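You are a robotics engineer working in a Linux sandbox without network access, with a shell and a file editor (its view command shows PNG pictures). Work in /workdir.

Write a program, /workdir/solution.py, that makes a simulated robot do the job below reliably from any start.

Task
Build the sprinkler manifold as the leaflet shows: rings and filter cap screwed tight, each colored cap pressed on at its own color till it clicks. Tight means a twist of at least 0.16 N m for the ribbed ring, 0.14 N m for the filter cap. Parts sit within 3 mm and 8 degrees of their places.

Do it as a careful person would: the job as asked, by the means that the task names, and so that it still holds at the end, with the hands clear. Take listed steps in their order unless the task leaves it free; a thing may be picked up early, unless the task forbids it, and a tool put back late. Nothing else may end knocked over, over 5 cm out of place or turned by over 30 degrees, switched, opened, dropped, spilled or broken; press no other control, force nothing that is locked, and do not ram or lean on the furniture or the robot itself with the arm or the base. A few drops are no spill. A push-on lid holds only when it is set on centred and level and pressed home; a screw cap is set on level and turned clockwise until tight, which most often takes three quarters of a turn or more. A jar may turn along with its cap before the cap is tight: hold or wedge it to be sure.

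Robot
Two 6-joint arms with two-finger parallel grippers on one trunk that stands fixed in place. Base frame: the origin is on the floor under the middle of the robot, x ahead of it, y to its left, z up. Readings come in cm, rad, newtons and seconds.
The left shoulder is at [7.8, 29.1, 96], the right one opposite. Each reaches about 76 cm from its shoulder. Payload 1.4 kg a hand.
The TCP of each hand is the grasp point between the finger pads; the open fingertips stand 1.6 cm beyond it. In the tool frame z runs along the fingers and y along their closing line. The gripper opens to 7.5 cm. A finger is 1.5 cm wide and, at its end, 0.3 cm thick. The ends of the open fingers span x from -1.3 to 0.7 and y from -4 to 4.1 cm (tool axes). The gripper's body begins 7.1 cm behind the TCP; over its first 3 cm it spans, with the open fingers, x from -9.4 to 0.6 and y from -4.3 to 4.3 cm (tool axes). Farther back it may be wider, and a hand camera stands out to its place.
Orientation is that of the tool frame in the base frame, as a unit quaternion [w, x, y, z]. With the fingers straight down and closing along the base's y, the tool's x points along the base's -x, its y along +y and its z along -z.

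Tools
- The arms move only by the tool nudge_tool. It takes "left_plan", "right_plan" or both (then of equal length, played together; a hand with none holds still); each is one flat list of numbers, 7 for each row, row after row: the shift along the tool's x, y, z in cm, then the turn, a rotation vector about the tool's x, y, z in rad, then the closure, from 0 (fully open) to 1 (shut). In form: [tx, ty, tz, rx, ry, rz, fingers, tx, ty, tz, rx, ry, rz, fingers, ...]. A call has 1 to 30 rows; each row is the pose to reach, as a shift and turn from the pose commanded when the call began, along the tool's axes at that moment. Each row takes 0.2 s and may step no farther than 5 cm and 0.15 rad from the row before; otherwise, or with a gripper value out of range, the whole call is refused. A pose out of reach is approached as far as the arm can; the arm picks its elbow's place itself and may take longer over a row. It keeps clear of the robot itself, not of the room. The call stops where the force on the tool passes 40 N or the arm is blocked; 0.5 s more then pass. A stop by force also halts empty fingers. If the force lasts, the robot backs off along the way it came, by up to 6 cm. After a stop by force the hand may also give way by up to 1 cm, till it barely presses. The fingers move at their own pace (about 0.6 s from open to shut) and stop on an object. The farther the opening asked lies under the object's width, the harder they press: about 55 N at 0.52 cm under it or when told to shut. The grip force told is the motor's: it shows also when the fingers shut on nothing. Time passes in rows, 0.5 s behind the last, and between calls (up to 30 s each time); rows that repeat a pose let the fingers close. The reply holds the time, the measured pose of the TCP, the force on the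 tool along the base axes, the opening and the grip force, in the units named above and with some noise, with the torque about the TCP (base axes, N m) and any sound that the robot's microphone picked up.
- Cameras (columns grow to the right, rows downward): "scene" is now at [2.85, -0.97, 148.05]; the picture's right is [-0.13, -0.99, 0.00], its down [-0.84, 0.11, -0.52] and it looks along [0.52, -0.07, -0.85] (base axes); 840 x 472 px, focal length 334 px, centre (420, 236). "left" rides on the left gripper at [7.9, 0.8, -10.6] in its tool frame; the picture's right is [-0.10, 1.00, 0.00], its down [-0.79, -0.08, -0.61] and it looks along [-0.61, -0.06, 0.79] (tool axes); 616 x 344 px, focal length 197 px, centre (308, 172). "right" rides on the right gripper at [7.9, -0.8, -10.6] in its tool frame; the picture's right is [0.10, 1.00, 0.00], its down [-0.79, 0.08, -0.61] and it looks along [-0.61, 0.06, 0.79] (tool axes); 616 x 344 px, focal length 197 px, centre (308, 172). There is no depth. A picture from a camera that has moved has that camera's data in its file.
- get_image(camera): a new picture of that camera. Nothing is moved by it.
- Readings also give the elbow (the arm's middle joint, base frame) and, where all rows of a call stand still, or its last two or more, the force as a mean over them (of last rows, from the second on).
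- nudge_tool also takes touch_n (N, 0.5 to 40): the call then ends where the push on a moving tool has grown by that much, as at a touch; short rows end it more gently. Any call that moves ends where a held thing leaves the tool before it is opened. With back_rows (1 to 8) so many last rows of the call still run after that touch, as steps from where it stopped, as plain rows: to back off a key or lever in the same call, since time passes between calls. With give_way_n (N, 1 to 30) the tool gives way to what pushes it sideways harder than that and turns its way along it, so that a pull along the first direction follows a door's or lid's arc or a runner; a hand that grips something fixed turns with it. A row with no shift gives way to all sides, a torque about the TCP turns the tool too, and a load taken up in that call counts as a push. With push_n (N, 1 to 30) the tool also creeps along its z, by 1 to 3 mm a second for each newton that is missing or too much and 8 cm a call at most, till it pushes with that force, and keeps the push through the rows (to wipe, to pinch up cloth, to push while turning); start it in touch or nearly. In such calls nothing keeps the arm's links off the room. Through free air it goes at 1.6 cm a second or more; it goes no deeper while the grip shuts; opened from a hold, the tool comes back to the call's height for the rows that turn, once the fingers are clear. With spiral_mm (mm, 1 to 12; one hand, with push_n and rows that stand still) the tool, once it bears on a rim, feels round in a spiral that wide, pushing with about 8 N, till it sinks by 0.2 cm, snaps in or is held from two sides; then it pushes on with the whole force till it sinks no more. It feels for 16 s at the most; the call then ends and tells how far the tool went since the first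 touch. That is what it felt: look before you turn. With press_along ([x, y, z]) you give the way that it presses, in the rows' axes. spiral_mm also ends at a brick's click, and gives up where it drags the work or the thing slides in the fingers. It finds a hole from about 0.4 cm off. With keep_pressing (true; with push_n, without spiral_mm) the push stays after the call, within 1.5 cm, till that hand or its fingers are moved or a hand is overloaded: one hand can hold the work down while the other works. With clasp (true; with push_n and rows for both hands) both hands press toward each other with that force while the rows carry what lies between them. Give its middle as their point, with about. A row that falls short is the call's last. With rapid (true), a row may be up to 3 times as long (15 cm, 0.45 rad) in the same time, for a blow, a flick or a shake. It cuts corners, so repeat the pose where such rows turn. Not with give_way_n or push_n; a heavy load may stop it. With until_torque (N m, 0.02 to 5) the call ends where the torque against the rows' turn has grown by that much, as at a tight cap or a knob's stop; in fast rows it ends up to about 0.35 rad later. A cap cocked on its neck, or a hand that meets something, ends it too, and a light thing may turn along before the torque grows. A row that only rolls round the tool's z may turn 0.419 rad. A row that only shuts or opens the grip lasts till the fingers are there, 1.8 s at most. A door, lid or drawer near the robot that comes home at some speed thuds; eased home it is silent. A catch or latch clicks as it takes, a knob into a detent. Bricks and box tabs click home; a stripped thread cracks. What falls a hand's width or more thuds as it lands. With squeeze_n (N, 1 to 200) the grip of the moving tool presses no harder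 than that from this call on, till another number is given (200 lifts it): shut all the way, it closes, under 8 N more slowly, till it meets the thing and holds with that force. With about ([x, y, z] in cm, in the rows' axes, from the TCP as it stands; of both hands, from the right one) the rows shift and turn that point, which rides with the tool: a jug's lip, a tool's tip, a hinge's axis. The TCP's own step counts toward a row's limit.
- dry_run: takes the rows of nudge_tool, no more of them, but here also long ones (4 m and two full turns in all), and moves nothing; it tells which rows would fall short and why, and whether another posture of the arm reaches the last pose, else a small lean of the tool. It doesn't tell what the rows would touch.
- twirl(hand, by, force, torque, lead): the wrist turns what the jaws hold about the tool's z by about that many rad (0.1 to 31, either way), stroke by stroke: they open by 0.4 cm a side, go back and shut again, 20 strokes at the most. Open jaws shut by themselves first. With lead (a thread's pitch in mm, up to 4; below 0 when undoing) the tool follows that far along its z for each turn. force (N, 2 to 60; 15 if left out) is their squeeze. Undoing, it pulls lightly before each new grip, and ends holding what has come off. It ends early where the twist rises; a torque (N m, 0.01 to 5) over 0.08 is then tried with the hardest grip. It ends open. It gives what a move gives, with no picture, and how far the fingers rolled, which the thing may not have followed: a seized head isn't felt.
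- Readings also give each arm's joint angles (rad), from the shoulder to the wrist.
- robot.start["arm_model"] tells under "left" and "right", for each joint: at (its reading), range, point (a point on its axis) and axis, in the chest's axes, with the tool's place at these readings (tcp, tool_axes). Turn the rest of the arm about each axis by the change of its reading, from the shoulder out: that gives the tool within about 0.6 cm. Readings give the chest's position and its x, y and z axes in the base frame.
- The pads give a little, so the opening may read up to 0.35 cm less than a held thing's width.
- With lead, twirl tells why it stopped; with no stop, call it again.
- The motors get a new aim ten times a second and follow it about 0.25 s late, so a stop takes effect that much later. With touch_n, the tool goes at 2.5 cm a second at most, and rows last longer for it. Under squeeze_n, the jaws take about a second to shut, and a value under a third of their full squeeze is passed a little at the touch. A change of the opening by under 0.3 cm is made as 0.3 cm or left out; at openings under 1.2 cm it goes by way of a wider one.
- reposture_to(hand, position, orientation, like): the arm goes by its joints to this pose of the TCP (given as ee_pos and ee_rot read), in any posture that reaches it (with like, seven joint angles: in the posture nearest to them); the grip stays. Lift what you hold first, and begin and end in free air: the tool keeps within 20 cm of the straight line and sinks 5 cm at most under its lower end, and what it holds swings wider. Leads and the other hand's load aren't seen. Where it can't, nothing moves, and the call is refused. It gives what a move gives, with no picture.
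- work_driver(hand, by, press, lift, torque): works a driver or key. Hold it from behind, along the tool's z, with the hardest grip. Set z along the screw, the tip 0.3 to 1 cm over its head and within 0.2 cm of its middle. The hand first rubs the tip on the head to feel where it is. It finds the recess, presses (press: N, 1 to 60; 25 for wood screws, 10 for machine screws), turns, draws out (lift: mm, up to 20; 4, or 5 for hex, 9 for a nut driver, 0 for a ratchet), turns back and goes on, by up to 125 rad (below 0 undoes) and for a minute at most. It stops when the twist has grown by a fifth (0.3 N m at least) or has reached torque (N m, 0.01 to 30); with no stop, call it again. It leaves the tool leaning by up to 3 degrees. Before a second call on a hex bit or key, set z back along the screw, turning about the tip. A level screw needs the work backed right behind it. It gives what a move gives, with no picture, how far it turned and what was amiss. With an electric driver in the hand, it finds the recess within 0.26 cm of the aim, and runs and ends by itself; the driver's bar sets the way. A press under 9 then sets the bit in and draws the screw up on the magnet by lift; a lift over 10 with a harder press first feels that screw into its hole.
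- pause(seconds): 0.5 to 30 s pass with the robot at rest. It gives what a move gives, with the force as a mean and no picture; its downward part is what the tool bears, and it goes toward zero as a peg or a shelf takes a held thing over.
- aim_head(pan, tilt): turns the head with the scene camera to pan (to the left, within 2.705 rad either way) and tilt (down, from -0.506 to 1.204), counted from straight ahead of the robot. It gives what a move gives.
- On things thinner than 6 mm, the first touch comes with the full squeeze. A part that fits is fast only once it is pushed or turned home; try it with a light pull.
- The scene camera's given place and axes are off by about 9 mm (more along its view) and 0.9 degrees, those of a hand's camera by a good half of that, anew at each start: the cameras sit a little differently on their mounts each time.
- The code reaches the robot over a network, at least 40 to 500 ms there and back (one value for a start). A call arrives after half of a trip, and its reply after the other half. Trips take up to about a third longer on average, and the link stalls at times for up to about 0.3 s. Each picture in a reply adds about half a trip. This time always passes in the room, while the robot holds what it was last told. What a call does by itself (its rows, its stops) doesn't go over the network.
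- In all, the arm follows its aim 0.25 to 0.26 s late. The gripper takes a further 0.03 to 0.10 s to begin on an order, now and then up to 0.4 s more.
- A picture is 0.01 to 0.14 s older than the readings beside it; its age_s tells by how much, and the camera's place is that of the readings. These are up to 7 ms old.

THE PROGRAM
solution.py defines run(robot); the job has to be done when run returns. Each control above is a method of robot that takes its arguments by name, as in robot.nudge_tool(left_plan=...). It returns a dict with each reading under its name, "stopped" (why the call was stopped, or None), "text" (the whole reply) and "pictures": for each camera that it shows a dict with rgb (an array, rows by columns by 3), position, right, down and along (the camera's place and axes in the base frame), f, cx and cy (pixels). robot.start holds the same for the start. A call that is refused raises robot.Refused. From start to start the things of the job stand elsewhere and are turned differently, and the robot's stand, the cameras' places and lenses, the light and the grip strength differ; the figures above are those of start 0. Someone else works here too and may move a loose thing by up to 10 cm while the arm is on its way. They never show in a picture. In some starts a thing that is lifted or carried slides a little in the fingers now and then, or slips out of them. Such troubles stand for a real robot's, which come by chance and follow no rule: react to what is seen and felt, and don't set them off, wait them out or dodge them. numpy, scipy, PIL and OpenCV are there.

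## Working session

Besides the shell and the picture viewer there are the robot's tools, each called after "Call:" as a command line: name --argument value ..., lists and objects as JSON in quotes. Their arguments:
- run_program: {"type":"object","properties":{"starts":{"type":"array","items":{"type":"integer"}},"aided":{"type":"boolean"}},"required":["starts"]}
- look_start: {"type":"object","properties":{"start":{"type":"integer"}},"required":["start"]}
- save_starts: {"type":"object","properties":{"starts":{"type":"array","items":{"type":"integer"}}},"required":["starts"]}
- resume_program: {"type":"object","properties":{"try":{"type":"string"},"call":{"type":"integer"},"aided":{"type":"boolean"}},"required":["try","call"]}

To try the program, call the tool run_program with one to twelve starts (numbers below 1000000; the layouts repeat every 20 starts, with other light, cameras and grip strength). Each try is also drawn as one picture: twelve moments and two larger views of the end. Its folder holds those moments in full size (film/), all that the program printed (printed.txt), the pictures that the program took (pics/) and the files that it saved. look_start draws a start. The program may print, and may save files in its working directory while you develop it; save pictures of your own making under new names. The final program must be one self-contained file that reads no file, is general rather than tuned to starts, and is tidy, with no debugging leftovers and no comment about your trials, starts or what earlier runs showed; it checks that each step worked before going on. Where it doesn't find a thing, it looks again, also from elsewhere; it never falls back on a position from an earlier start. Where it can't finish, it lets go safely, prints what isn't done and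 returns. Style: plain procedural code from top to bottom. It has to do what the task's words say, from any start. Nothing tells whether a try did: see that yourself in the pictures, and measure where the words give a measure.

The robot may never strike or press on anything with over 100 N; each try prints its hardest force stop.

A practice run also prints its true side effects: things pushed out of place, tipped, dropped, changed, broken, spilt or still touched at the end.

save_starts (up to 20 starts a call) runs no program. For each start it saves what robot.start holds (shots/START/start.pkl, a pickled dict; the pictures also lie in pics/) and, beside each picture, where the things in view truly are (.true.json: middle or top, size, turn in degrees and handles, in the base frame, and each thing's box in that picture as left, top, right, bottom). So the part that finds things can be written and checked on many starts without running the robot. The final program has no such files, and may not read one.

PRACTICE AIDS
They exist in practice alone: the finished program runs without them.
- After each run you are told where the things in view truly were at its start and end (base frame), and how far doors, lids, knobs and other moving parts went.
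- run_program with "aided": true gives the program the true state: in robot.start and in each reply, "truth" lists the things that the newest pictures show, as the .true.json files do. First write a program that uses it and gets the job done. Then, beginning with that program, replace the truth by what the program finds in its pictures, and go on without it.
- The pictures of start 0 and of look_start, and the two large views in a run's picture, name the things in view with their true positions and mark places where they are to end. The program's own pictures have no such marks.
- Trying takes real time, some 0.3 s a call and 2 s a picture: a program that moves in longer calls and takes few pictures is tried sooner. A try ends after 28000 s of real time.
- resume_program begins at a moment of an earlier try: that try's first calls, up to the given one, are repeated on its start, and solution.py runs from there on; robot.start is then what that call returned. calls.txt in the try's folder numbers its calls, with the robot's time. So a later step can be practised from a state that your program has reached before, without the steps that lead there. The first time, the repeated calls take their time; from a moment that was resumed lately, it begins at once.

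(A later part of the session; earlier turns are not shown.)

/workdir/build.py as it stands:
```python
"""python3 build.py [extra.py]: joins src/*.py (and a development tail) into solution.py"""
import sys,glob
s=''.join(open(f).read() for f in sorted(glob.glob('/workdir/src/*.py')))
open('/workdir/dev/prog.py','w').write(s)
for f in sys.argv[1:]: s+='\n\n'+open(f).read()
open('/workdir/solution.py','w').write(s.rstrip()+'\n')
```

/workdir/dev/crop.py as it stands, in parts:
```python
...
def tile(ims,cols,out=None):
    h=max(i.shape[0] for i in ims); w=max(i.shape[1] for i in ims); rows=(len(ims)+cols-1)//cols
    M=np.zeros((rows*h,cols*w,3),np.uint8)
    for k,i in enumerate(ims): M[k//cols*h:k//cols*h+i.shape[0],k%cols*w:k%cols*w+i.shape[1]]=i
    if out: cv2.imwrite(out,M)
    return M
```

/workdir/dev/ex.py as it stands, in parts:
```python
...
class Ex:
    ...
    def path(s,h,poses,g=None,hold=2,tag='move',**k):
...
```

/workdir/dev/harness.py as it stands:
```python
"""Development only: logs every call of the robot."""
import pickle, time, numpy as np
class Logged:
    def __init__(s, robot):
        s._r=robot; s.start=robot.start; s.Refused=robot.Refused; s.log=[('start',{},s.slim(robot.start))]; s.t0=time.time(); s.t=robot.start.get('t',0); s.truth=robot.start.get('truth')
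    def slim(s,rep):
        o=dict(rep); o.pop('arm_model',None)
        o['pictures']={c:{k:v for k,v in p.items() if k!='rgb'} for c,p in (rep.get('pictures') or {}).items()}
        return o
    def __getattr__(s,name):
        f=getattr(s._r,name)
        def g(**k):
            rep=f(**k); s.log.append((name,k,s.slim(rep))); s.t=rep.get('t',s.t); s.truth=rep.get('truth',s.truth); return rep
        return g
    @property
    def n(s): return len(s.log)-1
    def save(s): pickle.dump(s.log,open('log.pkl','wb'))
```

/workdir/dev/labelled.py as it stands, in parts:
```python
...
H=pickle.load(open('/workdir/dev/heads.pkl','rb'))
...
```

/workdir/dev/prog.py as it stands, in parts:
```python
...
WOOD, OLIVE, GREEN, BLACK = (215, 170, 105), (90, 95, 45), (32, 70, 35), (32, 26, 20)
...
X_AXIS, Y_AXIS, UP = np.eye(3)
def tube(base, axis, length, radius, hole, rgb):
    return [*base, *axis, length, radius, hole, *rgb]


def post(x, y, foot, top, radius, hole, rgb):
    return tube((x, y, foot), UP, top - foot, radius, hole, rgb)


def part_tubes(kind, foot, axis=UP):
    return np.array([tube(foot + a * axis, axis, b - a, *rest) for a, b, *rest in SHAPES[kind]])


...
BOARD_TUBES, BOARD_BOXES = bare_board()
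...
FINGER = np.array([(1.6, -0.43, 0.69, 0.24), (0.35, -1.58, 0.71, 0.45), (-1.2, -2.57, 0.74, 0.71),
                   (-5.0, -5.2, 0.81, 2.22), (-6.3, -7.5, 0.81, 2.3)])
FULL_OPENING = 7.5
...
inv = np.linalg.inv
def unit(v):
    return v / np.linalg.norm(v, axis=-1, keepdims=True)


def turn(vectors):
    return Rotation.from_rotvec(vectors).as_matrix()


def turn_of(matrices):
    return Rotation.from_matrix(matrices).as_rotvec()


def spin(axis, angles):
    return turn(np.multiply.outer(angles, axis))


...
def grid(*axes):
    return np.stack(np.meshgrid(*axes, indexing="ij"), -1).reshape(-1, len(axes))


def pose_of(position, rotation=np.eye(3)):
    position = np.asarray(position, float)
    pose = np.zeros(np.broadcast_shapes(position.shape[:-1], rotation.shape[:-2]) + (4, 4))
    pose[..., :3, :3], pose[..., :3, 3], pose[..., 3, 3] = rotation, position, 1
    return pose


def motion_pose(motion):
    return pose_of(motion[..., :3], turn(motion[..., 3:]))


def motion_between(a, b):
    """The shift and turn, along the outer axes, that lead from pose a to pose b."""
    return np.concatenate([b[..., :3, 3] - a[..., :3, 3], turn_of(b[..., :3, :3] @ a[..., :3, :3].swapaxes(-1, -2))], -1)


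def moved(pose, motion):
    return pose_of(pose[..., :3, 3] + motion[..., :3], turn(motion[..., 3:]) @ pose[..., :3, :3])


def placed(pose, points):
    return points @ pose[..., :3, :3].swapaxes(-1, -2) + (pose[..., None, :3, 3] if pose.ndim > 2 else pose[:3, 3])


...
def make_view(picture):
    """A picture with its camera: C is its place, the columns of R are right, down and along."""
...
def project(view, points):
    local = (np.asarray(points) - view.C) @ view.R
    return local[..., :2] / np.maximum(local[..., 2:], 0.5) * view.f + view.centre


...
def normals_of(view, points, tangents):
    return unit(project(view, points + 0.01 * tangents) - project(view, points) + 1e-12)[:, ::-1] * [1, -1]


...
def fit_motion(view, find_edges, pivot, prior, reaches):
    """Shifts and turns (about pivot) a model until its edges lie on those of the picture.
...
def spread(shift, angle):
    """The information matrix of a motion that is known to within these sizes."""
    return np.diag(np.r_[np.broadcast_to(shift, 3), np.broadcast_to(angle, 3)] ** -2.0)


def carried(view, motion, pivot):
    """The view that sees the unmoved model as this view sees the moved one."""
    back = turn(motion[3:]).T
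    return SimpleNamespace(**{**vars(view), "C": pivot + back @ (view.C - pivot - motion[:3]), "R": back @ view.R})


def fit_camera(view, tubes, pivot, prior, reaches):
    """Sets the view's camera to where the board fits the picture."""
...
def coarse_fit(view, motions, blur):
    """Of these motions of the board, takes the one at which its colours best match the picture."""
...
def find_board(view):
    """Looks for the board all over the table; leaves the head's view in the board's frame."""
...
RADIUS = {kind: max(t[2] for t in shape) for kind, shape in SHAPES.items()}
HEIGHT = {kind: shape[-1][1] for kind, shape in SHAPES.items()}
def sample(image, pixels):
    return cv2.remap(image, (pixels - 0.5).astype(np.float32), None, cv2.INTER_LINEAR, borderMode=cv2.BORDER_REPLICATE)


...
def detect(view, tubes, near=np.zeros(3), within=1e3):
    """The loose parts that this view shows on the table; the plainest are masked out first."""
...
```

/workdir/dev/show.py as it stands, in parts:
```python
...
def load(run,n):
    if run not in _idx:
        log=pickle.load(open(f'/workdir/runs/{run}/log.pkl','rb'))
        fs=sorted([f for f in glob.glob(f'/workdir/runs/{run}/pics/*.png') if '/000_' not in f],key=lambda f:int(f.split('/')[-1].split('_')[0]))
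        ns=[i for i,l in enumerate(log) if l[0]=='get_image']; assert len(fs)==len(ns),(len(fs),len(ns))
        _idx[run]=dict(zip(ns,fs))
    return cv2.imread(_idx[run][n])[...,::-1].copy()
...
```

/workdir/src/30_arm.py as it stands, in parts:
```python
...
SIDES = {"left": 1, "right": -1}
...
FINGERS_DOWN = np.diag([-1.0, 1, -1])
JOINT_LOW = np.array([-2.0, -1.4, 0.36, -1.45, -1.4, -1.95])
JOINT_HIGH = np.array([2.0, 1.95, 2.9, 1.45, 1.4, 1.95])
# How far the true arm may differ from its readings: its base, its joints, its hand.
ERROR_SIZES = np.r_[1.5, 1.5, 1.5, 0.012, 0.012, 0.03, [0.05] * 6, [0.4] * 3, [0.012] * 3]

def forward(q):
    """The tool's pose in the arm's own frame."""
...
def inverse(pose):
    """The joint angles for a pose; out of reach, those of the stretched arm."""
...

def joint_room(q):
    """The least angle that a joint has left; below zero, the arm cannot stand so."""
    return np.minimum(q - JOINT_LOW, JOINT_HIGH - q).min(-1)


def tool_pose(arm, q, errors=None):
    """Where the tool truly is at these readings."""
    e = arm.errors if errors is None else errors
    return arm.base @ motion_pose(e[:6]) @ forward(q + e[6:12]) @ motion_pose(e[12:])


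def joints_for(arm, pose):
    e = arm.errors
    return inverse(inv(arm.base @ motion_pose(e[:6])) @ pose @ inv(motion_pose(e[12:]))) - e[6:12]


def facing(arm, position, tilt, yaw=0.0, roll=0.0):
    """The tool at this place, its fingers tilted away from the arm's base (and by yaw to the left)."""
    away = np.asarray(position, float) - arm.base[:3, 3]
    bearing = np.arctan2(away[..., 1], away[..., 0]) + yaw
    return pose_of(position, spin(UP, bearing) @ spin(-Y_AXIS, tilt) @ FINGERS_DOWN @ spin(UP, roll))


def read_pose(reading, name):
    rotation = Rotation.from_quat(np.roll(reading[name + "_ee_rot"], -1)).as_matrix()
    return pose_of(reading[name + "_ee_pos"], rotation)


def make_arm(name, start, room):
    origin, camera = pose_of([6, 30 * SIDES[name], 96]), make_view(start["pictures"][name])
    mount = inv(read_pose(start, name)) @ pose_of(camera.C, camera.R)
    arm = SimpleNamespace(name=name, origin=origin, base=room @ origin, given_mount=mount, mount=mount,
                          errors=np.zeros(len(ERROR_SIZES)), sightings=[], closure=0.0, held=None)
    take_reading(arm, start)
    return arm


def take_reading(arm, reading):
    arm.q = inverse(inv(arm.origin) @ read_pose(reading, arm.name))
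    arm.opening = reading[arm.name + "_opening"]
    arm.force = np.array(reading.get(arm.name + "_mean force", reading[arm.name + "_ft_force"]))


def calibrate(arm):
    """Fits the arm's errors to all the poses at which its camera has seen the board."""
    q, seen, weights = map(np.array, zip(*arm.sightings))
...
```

View /workdir/pics/m1.png

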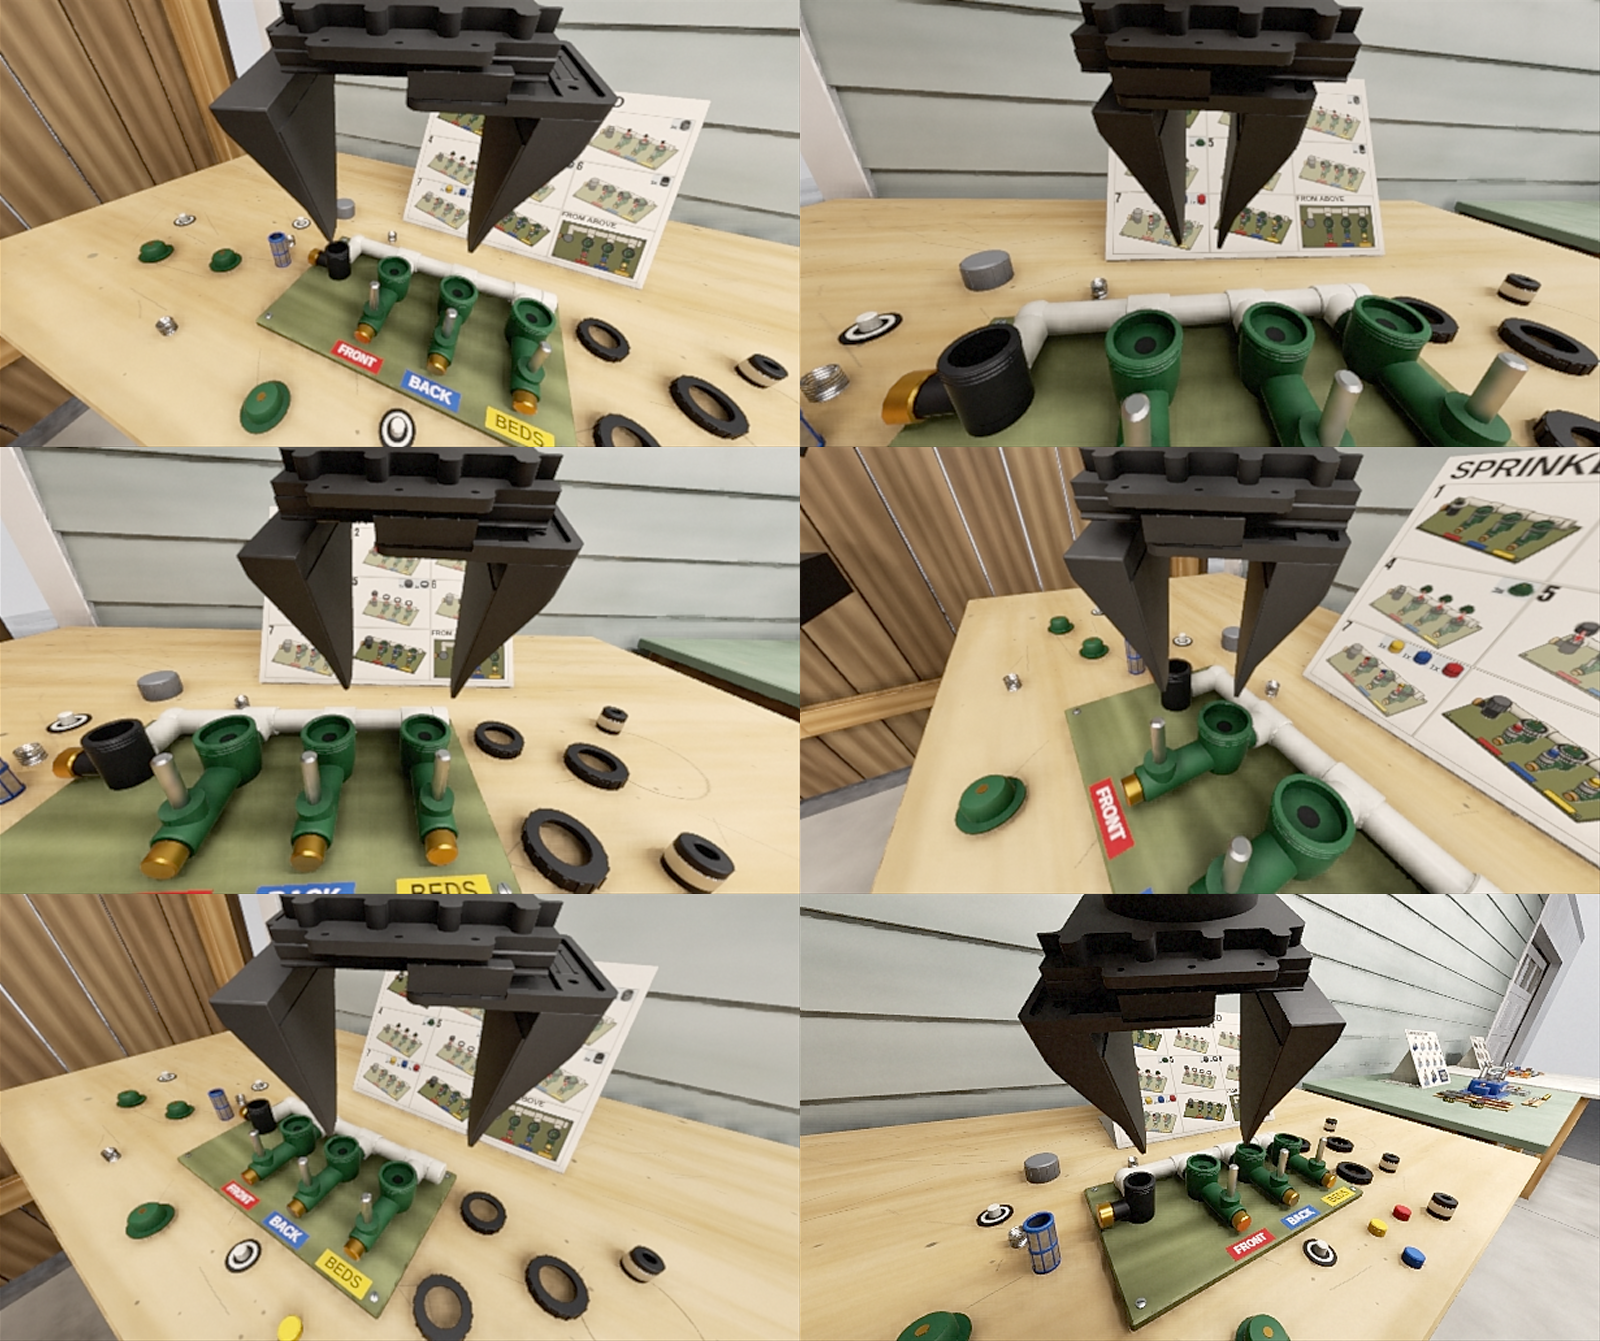

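```bash
cd /workdir/dev; ls ../shots/2 ../shots/2/pics; python3 - <<'E'
import json,glob,pickle,numpy as np,sys
sys.path.insert(0,'.')
from labelled import *
j=json.load(open(glob.glob('../shots/2/pics/*scene.true.json')[0]))
print(str(j)[:900])
names=set()
for s in range(20):
    for f in glob.glob(f'../shots/{s}/pics/*.true.json'):
        j=json.load(open(f)); 
        for t in (j if isinstance(j,list) else j.get('things',[])): names.add(t.get('name'))
print(names)
# top views of the table in the board frame
ims=[]
for s in (0,2,4,14,15,9):
    v=H[s]['view']; X,Y=np.arange(45,-35,-.2),np.arange(80,-70,-.2)
    cells=grid(X,Y,[0]).reshape(len(X),-1,3); im=np.ascontiguousarray(sample(v.rgb,project(v,cells)).astype(np.uint8)[...,::-1])
    for x in range(-30,45,10): cv2.line(im,(0,int((45-x)*5)),(750,int((45-x)*5)),(255,0,255) if x==0 else (255,255,255),1)
    for y in range(-60,80,20): cv2.line(im,(int((80-y)*5),0),(int((80-y)*5),400),(255,0,255) if y==0 else (255,255,255),1)
    ims.append(im)
tile(ims,2,'/workdir/pics/m1.png')
E
```

```text
../shots/2:
pics
start.pkl

../shots/2/pics:
000_left.json
000_left.png
000_left.true.json
000_right.json
000_right.png
000_right.true.json
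000_scene.json
000_scene.png
000_scene.true.json
{'time_s': 0.0, 'things': [{'name': 'valve diaphragm', 'centre': [40.6, -3.2, 74.8], 'size': [3.6, 3.6, 1.6], 'yaw': -132.0, 'tilt': 0, 'foot_top_z': [74.0, 75.6], 'box': [417, 270, 430, 282]}, {'name': 'valve spring', 'centre': [49.5, 14.4, 74.8], 'size': [1.7, 1.7, 1.6], 'yaw': 177.0, 'tilt': 0, 'foot_top_z': [74.0, 75.6], 'box': [358, 244, 365, 252]}, {'name': 'valve bonnet', 'centre': [47.3, 41.6, 75.3], 'size': [4.5, 4.5, 2.6], 'yaw': -176.0, 'tilt': 0, 'foot_top_z': [74.0, 76.5], 'box': [256, 249, 273, 263]}, {'name': 'solenoid coil', 'centre': [49.9, -45.6, 75.5], 'size': [2.7, 2.7, 3.0], 'yaw': 178.0, 'tilt': 0, 'foot_top_z': [74.0, 77.0], 'box': [562, 237, 575, 250]}, {'name': 'valve diaphragm', 'centre': [69.1, 22.4, 74.8], 'size': [3.6, 3.6, 1.6], 'yaw': -139.0, 'tilt': 0, 'foot_top_z': [74.0, 75.6], 'box': [337, 194, 348, 203]}, {'name': 'valve spring', 'centre': [48.3, 20.7,
{'valve spring', 'filter screen', 'red zone cap', 'ribbed ring', 'valve diaphragm', 'blue zone cap', 'valve bonnet', 'solenoid coil'}
```

View /workdir/pics/m1.png

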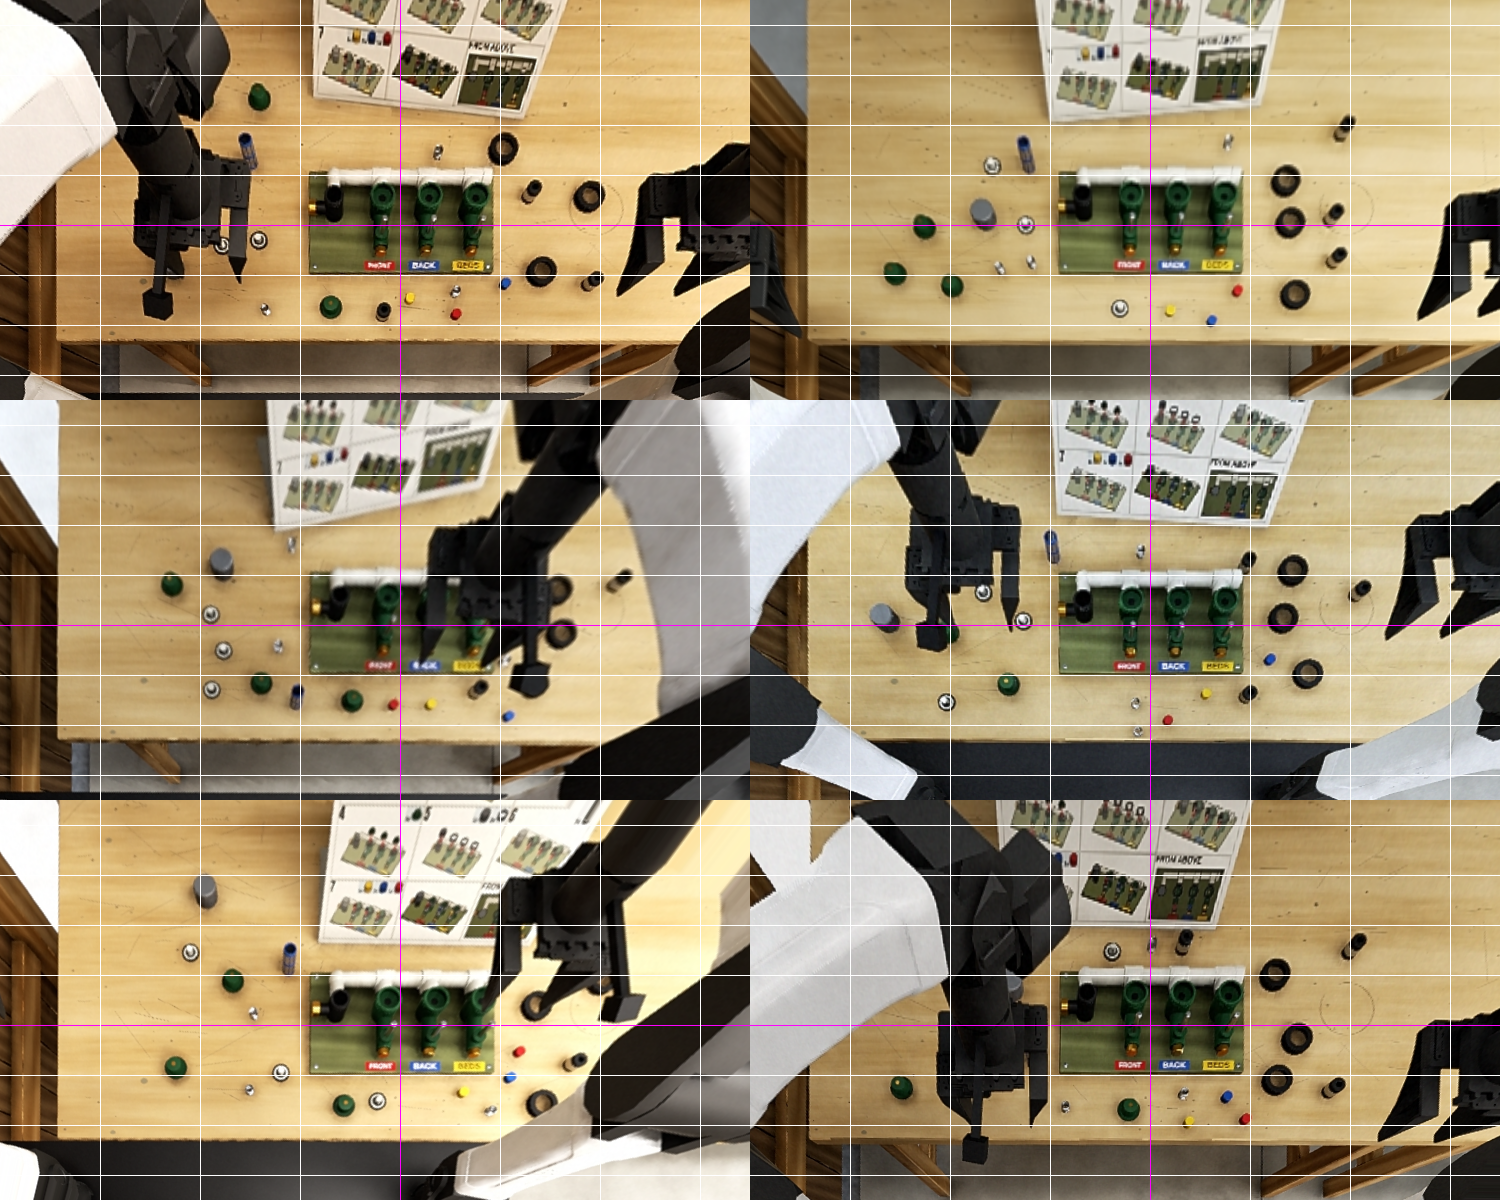

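```bash
cd /workdir; cp -r src src_old1; python3 - <<'E'
s=open('src/30_arm.py').read()
head=s[:s.index('def joint_room')].replace("JOINT_LOW = np.array([-2.0, -1.4, 0.36,","JOINT_LOW = np.array([-2.0, -1.4, 0.42,").replace("[0.4] * 3, [0.012] * 3]","[0.25] * 3, [0.01] * 3]")
open('src/30_arm.py','w').write(head+'''def tool_pose(arm, q, errors=None):
    """Where the tool truly is at these readings."""
    e = arm.errors if errors is None else errors
    return moved(arm.base @ motion_pose(e[:6]) @ forward(q + e[6:12]) @ motion_pose(e[12:]), arm.trim)


def joints_for(arm, pose):
    """The readings at which the tool truly has this pose."""
    e = arm.errors
    return inverse(inv(arm.base @ motion_pose(e[:6])) @ moved(pose, -arm.trim) @ inv(motion_pose(e[12:]))) - e[6:12]


def true_joints(arm, pose):
    origin = arm.base.copy()
    origin[:3, 3] += (tool_pose(arm, arm.first_q) - arm.base @ forward(arm.first_q))[:3, 3]
    return inverse(inv(origin) @ pose)


def joint_room(arm, pose):
    """The least angle that a joint has left at this pose; below zero, the arm cannot stand so."""
    q = np.array([joints_for(arm, pose), true_joints(arm, pose)])
    return np.minimum(q - JOINT_LOW, JOINT_HIGH - q).min((0, -1))


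def here(arm):
    return tool_pose(arm, arm.q)


def distance_from(arm, position):
    return np.linalg.norm((position - arm.base[:3, 3])[..., :2], axis=-1)


def facing(arm, position, tilt, yaw=0.0, roll=0.0):
    """The tool at this place, its fingers tilted away from the arm's base (and by yaw to the left)."""
    away = np.asarray(position, float) - arm.base[:3, 3]
    bearing = np.arctan2(away[..., 1], away[..., 0]) + yaw
    return pose_of(position, spin(UP, bearing) @ spin(-Y_AXIS, tilt) @ FINGERS_DOWN @ spin(UP, roll))


def read_pose(reading, name):
    rotation = Rotation.from_quat(np.roll(reading[name + "_ee_rot"], -1)).as_matrix()
    return pose_of(reading[name + "_ee_pos"], rotation)


def make_arm(name, start, room):
    origin, view = pose_of([6, 30 * SIDES[name], 96]), make_view(start["pictures"][name])
    mount = inv(read_pose(start, name)) @ pose_of(view.C, view.R)
    arm = SimpleNamespace(name=name, origin=origin, base=room @ origin, given_mount=mount, mount=mount,
                          errors=np.zeros(len(ERROR_SIZES)), trim=np.zeros(6), sightings=[], closure=0.0, held=None)
    take_reading(arm, start)
    arm.first_q = arm.q
    return arm


def take_reading(arm, reading):
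    arm.q = inverse(inv(arm.origin) @ read_pose(reading, arm.name))
    arm.opening = reading[arm.name + "_opening"]
    arm.force = np.array(reading.get(arm.name + "_mean force", reading[arm.name + "_ft_force"]))
    arm.moment = np.array(reading[arm.name + "_moment"])


def send(job, arm, joints, hold=2, **options):
    """Plays rows of joint angles, with the arm's closure; the last is held a little."""
    rows = motion_between(np.eye(4), inv(forward(arm.q)) @ forward(np.array(list(joints) + [joints[-1]] * hold)))
    plan = np.c_[rows, np.full(len(rows), arm.closure)]
    reply = job.robot.nudge_tool(**{arm.name + "_plan": plan.ravel().tolist()}, **options)
    take_reading(arm, reply)
    return reply


def rows_along(arm, joints, step):
    """Of a dense path of joint angles, rows that are short enough for the robot to follow."""
    poses = tool_pose(arm, joints)
    motions = motion_between(poses[:-1], poses[1:])
    sizes = np.max([np.linalg.norm(motions[:, :3], axis=1) / step, np.linalg.norm(motions[:, 3:], axis=1) / 0.11,
                    np.abs(np.diff(joints, axis=0)).max(1) / 0.16,
                    np.abs(np.diff(true_joints(arm, poses) - joints, axis=0)).max(1) / 0.02], axis=0)
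    along = np.r_[0, np.cumsum(sizes + 1e-6)]
    return np.array([np.interp(np.linspace(0, along[-1], int(along[-1]) + 2)[1:], along, q) for q in joints.T]).T


def play(job, arm, joints, step=3.5, **options):
    rows = rows_along(arm, joints, step)
    for chunk in np.array_split(rows, len(rows) // 27 + 1):
        reply = send(job, arm, chunk, **options)
        if reply["stopped"]:
            break
    return reply


def straight(arm, a, b):
    return joints_for(arm, moved(a, np.linspace(0, motion_between(a, b), 12)))


def move(job, arm, pose, step=1.0, **options):
    return play(job, arm, straight(arm, here(arm), pose), step, **options)


def set_jaws(job, arm, opening, **options):
    arm.closure = float(np.clip(1 - opening / FULL_OPENING, 0, 1))
    return send(job, arm, [arm.q], **options)


# ---------------------------------------------------------------- the hand cameras

def finger_corners(opening, side):
    z, low, high, thickness = FINGER.T
    return np.array([np.c_[x, side * (opening / 2 + 0.05 + y), z] for x in (low, high) for y in (0 * z, thickness)])


def take_picture(job, arm):
    """A new picture of the hand's camera, in the tool's frame."""
    view = make_view(job.robot.get_image(camera=arm.name)["pictures"][arm.name])
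    arm.q = inverse(inv(arm.origin) @ pose_of(view.C, view.R) @ inv(arm.given_mount))
    view.C, view.R = arm.mount[:3, 3], arm.mount[:3, :3]
    return view


def fit_mount(arm, view):
    """Finds where the camera truly sits from the outline of the fingers."""
    points, tangents = [], []
    for side in (-1, 1):
        inner, _, flat, outer = finger_corners(arm.opening, side)
        corners = np.vstack([outer[3::-1], flat[0], inner[:3]])
        for a, b, count in zip(corners, corners[1:], (12, 8, 3, 1, 3, 4, 8)):
            points += list(a + (b - a) * (np.arange(count)[:, None] + 0.5) / count)
            tangents += [side * unit(b - a)] * count
    points, tangents, pivot = np.array(points), np.array(tangents), view.C

    def find_edges(motion):
        shifted = pivot + motion[:3] + (points - pivot) @ turn(motion[3:]).T
        return shifted, normals_of(view, shifted, tangents), np.tile([-100.0, -90, -70], (len(points), 1))

    fit = fit_motion(view, find_edges, pivot, spread(0.4, 0.006), (10, 7, 5, 3, 2, 2))
    other = carried(view, fit.motion, pivot)
    return pose_of(other.C, other.R), fit


def placed_view(arm, view):
    """The picture as placed by the arm's calibration, with the hand masked out."""
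    hidden, camera = view.hidden.copy(), here(arm) @ arm.mount
    view.C, view.R = arm.mount[:3, 3], arm.mount[:3, :3]
    for corners in (finger_corners(arm.opening, -1), finger_corners(arm.opening, 1), grid([-9.4, 0.9], [-5, 5], [-6.3, -9])):
        cv2.fillConvexPoly(hidden, cv2.convexHull(project(view, corners.reshape(-1, 3)).astype(np.int32)), 1)
    return SimpleNamespace(**{**vars(view), "C": camera[:3, 3], "R": camera[:3, :3], "hidden": cv2.dilate(hidden, np.ones((5, 5)))})


def hand_view(job, arm):
    return placed_view(arm, take_picture(job, arm))


def calibrate(arm):
    """Fits the arm's errors to all the poses at which its camera has seen the board."""
    q, cameras, weights = map(np.array, zip(*arm.sightings))
    seen, arm.trim = cameras @ inv(arm.mount), np.zeros(6)

    def misses(errors):
        return np.r_[(weights @ motion_between(seen, tool_pose(arm, q, errors))[..., None]).ravel(), errors / ERROR_SIZES]

    arm.errors = least_squares(misses, arm.errors, x_scale=ERROR_SIZES, loss="soft_l1", f_scale=2, max_nfev=6).x


def sight_board(job, arm, view, learn=True):
    """Fits the view to the board and corrects the arm's calibration by it; tells whether it fitted."""
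    pivot, tubes = here(arm)[:3, 3], board_tubes(job)
    if len(arm.sightings) < 3:
        for size, count, blur in ((0.03, 3 if arm.sightings else 6, 4.0), (0.01, 3, 2.0)):
            steps = np.arange(-count, count + 1) * size
            turns = grid(steps, steps, steps)
            coarse_fit(view, np.c_[view.C - turn(turns) @ view.C, turns], blur)
        fit = fit_camera(view, tubes, pivot, spread(2.0, 0.06), (8, 6, 4, 3, 2))
    else:
        fit = fit_camera(view, tubes, pivot, spread(0.4, 0.015), (5, 3, 2) if learn else (3, 2))
    if fit.count < 80 or fit.share < 0.45:
        return False
    if learn:
        covariance = 4 * inv(fit.information + spread(5, 0.2)) + inv(spread(0.06, 0.003))
        arm.sightings.append((arm.q, pose_of(view.C, view.R), np.linalg.cholesky(inv(covariance)).T))
        calibrate(arm)
    arm.trim = np.zeros(6)
    arm.trim = motion_between(here(arm), pose_of(view.C, view.R) @ inv(arm.mount))
    return True


''')
open('src/40_space.py','w').write('''# ---------------------------------------------------------------- moving without touching anything

TRAVEL_HEIGHT = 12.0


def board_tubes(job):
    return np.vstack([BOARD_TUBES] + [part_tubes(part.kind, part.at) for part in job.built])


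def obstacles(job, spare=None):
    """All that stands on the table, as tubes."""
    loose = [post(*part.at[:2], 0, HEIGHT[part.kind] + 0.2, RADIUS[part.kind] + 0.3, 0, WOOD)
             for part in job.loose if part is not spare]
    return np.vstack([board_tubes(job)] + loose + job.walls)


def hand_balls(arm, opening):
    """The hand as balls in the tool's frame (x, y, z, radius), with a margin that grows away from the tips."""
    z = np.array([1.6, 1.0, 0.35, -0.4, -1.2, -2.1, -3, -4, -5, -6.3])
    low, high, thickness = (np.interp(-z, -FINGER[:, 0], FINGER[:, k]) for k in (1, 2, 3))
    fingers = [np.c_[low + (high - low) * u, side * (opening / 2 + 0.05 + v * thickness), z, 0.15 - 0.07 * z]
               for u, v, side in grid([0, 0.5, 1], [0, 1], [-1, 1])]
    camera = np.array([7.9, 0.8 * SIDES[arm.name], -10.6, 1.9])
    return np.vstack(fingers + [grid([-8, -4.4, -0.8], [-3.2, 0, 3.2], [-8.4], [2.6]), grid([-4.4], [0], [-12, -16, -20, -24], [4.4]),
                                np.linspace([-1, 0, -13, 1.6], camera, 6)])


def clearance(poses, balls, tubes):
    """For each pose of the tool, the least gap between its balls and the table, the plate or a tube."""
    points, radii = placed(poses, balls[:, :3]).astype(np.float32), balls[:, 3]
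    plate = np.linalg.norm(np.maximum(np.abs(points) - BOARD_BOXES[0, 3:6], 0), axis=-1)
    gaps = np.minimum(points[..., 2], plate)
    low, high = points.min((0, 1)) - 6, points.max((0, 1)) + 6
    for t in tubes.astype(np.float32):
        ends = np.array([t[:3], t[:3] + t[3:6] * t[6]])
        if (ends.max(0) + t[7] > low).all() and (ends.min(0) - t[7] < high).all():
            offset = points - t[:3]
            along = offset @ t[3:6]
            across = np.sqrt(np.maximum(np.einsum("ijk,ijk->ij", offset, offset) - along ** 2, 0))
            beside = np.maximum(across - t[7], t[8] - across if t[8] else 0)
            gaps = np.minimum(gaps, np.hypot(np.maximum(beside, 0), np.maximum(np.abs(along - t[6] / 2) - t[6] / 2, 0)))
    return (gaps - radii).min(-1)


def raised(pose, height):
    return moved(pose, np.multiply.outer(height, [0, 0, 1.0, 0, 0, 0]))


def drawn_in(arm, pose, least=0.0):
    """The pose, drawn towards the arm's base by at least this much and till it is well in reach."""
    towards = unit((arm.base - pose)[:3, 3] * [1, 1, 0])
    poses = moved(pose, np.multiply.outer(least + np.arange(0, 12, 0.5), np.r_[towards, 0, 0, 0]))
    room = joint_room(arm, poses)
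    return poses[np.argmax(room >= min(0.1, room.max() - 0.02))]


def travel(job, arm, goal):
    """Takes the tool up, across above all things, and down to the goal."""
    balls, start = hand_balls(arm, FULL_OPENING), here(arm)
    if arm.held:
        balls = np.vstack([balls, [*arm.held.pose[:3, 3], RADIUS[arm.held.kind]]])
    ends = [raised(pose, max(TRAVEL_HEIGHT - (placed(pose, balls[:, :3])[:, 2] - balls[:, 3]).min(), 0)) for pose in (start, goal)]
    routes = []
    for pull, lift in grid([0, 6, 12], [0, 4]):
        a, b = (drawn_in(arm, raised(end, lift), pull * (distance_from(arm, end[:3, 3]) > 45)) for end in ends)
        across = np.linspace(joints_for(arm, a), joints_for(arm, b), 24)
        routes.append((clearance(tool_pose(arm, across), balls, obstacles(job)).min(), across, a, b))
        if routes[-1][0] > 1.5:
            break
    _, across, a, b = max(routes, key=lambda route: route[0])
    up, down = drawn_in(arm, ends[0]), drawn_in(arm, ends[1])
    path = [straight(arm, start, up), straight(arm, up, a), across, straight(arm, b, down), straight(arm, down, goal)]
    reply = play(job, arm, np.vstack(path))
    arm.trim = np.zeros(6)
    return reply


def parking_pose(arm):
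    position, bearing = ([10, 18, 4], 1.0) if arm.name == "left" else ([6, -24, 4], -1.3)
    return pose_of(position, spin(UP, bearing) @ FINGERS_DOWN)


def park(job, arm):
    """Takes the arm to the side, out of the other arm's way and out of the head's view."""
    goal = parking_pose(arm)
    if np.linalg.norm((forward(arm.q) - goal)[:3, 3]) > 3:
        travel(job, arm, tool_pose(arm, inverse(goal)))


''')
open('src/60_main.py','w').write('''# ---------------------------------------------------------------- the job

def begin(robot):
    head = make_view(robot.start["pictures"]["scene"])
    given = pose_of(head.C, head.R)
    find_board(head)
    board = given @ inv(pose_of(head.C, head.R))
    room = inv(pose_of(board[:3, 3], spin(UP, turn_of(board[:3, :3])[2])))
    arms = {name: make_arm(name, robot.start, room) for name in SIDES}
    return SimpleNamespace(robot=robot, arms=arms, room=room, head=pose_of(head.C, head.R), built=[], loose=[], walls=[])


def head_view(job):
    for arm in job.arms.values():
        park(job, arm)
    view = make_view(job.robot.get_image(camera="scene")["pictures"]["scene"])
    view.C, view.R = job.head[:3, 3], job.head[:3, :3]
    fit_camera(view, board_tubes(job), np.zeros(3), spread(1.0, 0.01), (3, 2, 2))
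    return view


def learn_arm(job, arm):
    """Looks at the board from several sides to learn how the arm and its camera truly stand."""
    target, mounts = np.array([0, 4.0 * SIDES[arm.name], 3]), []
    for back, height, tilt, yaw, opening in ((14, 22, 0.3, 0, 7.5), (16, 19, 0.5, 0.45, 5), (16, 19, 0.5, -0.45, 3),
                                             (3, 16, 0.15, 0, 6), (24, 15, 0.65, 0, 4), (0, 17, 0.6, 0.1, 2)):
        pose = facing(arm, target * [1, 1, 0] + height * UP, tilt, yaw)
        pose[:3, 3] -= back * unit(-pose[:3, 0] * [1, 1, 0])
        arm.closure = 1 - opening / FULL_OPENING
        travel(job, arm, drawn_in(arm, drawn_in(arm, pose)))
        picture = take_picture(job, arm)
        mounts.append(fit_mount(arm, picture))
        best = sorted(mounts, key=lambda m: -m[1].count)[:4]
        arm.mount = moved(arm.given_mount, np.median([motion_between(arm.given_mount, m[0]) for m in best], axis=0))
        sight_board(job, arm, placed_view(arm, picture))


''')
E
cat > exp/stiff.py <<'E'
import sys,pickle,time; sys.path.insert(0,'/workdir/dev')
from harness import Logged
np.set_printoptions(precision=2,suppress=True,linewidth=200)
def run(robot):
    robot=Logged(robot); job=begin(robot); v=head_view(job); job.loose=detect(v,BOARD_TUBES); out=[]
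    a=job.arms['right']; learn_arm(job,a); print(len(a.sightings),a.errors,a.mount[:3,3],robot.n,robot.t)
    def step(tag,d,**o):
        b=here(a); q0=a.q; g=moved(b,np.r_[d,0,0,0]); rep=move(job,a,g,**o)
        out.append(dict(tag=tag,d=np.array(d),got=motion_between(b,here(a)),dq=joints_for(a,g)-q0,gq=a.q-q0,f=a.force,m=a.moment,pose=here(a),stopped=rep['stopped'],t=rep['t']))
    a.closure=1
    P=facing(a,[-7,-13.,4.5],0.35); P=facing(a,[-8.6,-8.7,2.3],0.35); travel(job,a,raised(P,10)); sight_board(job,a,hand_view(job,a))
    for ax in (2,0,1):
        for sg in (-1,1,-1):
            for k in range(5): step(f'free{ax}',np.eye(3)[ax]*sg*0.1)
        if ax<2:
            for k in range(1): step('back',np.eye(3)[ax]*0.5)
    move(job,a,raised(P,1.5)); sight_board(job,a,hand_view(job,a))
    for k in range(12): step('press',[0,0,-0.2])
    robot.get_image(camera='right')
    for k in range(6): step('lift',[0,0,0.3])
    for tn in (2,4): 
        move(job,a,raised(P,2.5)); step('pre',[0,0,-.5]); step(f'touch{tn}',[0,0,-2.5],touch_n=tn); step('still',[0,0,0])
    pickle.dump(out,open('out.pkl','wb')); robot.save(); print('wall',time.time()-robot.t0,robot.t)
E
python3 build.py exp/stiff.py; cd dev; python3 -c "
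from labelled import *
st=pickle.load(open('../shots/3/start.pkl','rb')); job=begin(SimpleNamespace(start=st)); a=job.arms['right']
v=make_view(st['pictures']['right']); v.C,v.R=a.mount[:3,3],a.mount[:3,:3]
m,f=fit_mount(a,v); print(m[:3,3],mounts[3,'right'][:3,3],f.count,f.share)
print(joint_room(a,here(a)), rows_along(a,straight(a,here(a),raised(here(a),-10)),3.5).shape)
"
```

```text
[  7.85  -0.5  -10.66] [  7.83  -0.48 -10.66] 60 0.7692307692307693
0.06503544340186074 (3, 6)
```

Call:
run_program --starts '[1]'

```text
start 1: the program ran to its end; ended at 147 s after 93 calls; force stops 0; side effects: none; picture: runs/010_start1/film.png
truly, at the start (base frame, cm): valve diaphragm middle [63.1, 9.0, 74.8], turned 147.0 degrees; valve spring middle [37.8, 7.9, 74.8], turned -148.0 degrees; valve bonnet middle [45.5, 23.2, 75.3], turned -24.0 degrees; solenoid coil middle [34.9, -43.4, 75.5], turned -77.0 degrees; valve diaphragm middle [39.5, -21.8, 74.8], turned -54.0 degrees; valve spring middle [57.3, 6.5, 74.8], turned 19.0 degrees; valve bonnet middle [36.1, -9.3, 75.3], turned -140.0 degrees; solenoid coil middle [61.1, -58.7, 75.5], turned -134.0 degrees; valve diaphragm middle [53.8, 29.3, 74.8], turned -167.0 degrees; valve spring middle [66.5, -9.4, 74.8], turned -119.0 degrees; valve bonnet middle [48.7, 11.7, 75.3], turned -26.0 degrees; solenoid coil middle [44.5, -50.6, 75.5], turned -133.0 degrees; filter screen middle [52.9, 4.2, 76.8], turned -10.0 degrees; ribbed ring middle [46.4, -42.2, 74.7], turned 47.0 degrees; red zone cap middle [37.5, -37.8, 74.7], turned 7.0 degrees; ribbed ring middle [54.4, -51.2, 74.7], turned 109.0 degrees
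truly, at the end (base frame, cm): valve diaphragm middle [63.1, 9.0, 74.8], turned 147.0 degrees; valve spring middle [37.8, 7.9, 74.8], turned -148.0 degrees; valve bonnet middle [45.5, 23.2, 75.3], turned -24.0 degrees; solenoid coil middle [34.9, -43.4, 75.5], turned -77.0 degrees; valve diaphragm middle [39.5, -21.8, 74.8], turned -54.0 degrees; valve spring middle [57.3, 6.5, 74.8], turned 19.0 degrees; valve bonnet middle [36.1, -9.3, 75.3], turned -140.0 degrees; solenoid coil middle [61.1, -58.7, 75.5], turned -134.0 degrees; valve diaphragm middle [53.8, 29.3, 74.8], turned -167.0 degrees; valve spring middle [66.5, -9.4, 74.8], turned -119.0 degrees; valve bonnet middle [48.7, 11.7, 75.3], turned -26.0 degrees; solenoid coil middle [44.5, -50.6, 75.5], turned -133.0 degrees; filter screen middle [52.9, 4.2, 76.8], turned -10.0 degrees; ribbed ring middle [46.4, -42.2, 74.7], turned 47.0 degrees; red zone cap middle [37.5, -37.8, 74.7], turned 7.0 degrees; ribbed ring middle [54.4, -51.2, 74.7], turned 109.0 degrees
6 [-1.65 -0.98  0.38 -0.   -0.    0.    0.01  0.    0.01 -0.03  0.02 -0.02 -0.1  -0.05 -0.1  -0.   -0.01 -0.  ] [  8.28  -0.79 -10.53] 15 30.9
wall 70.4188289642334 147.1
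```

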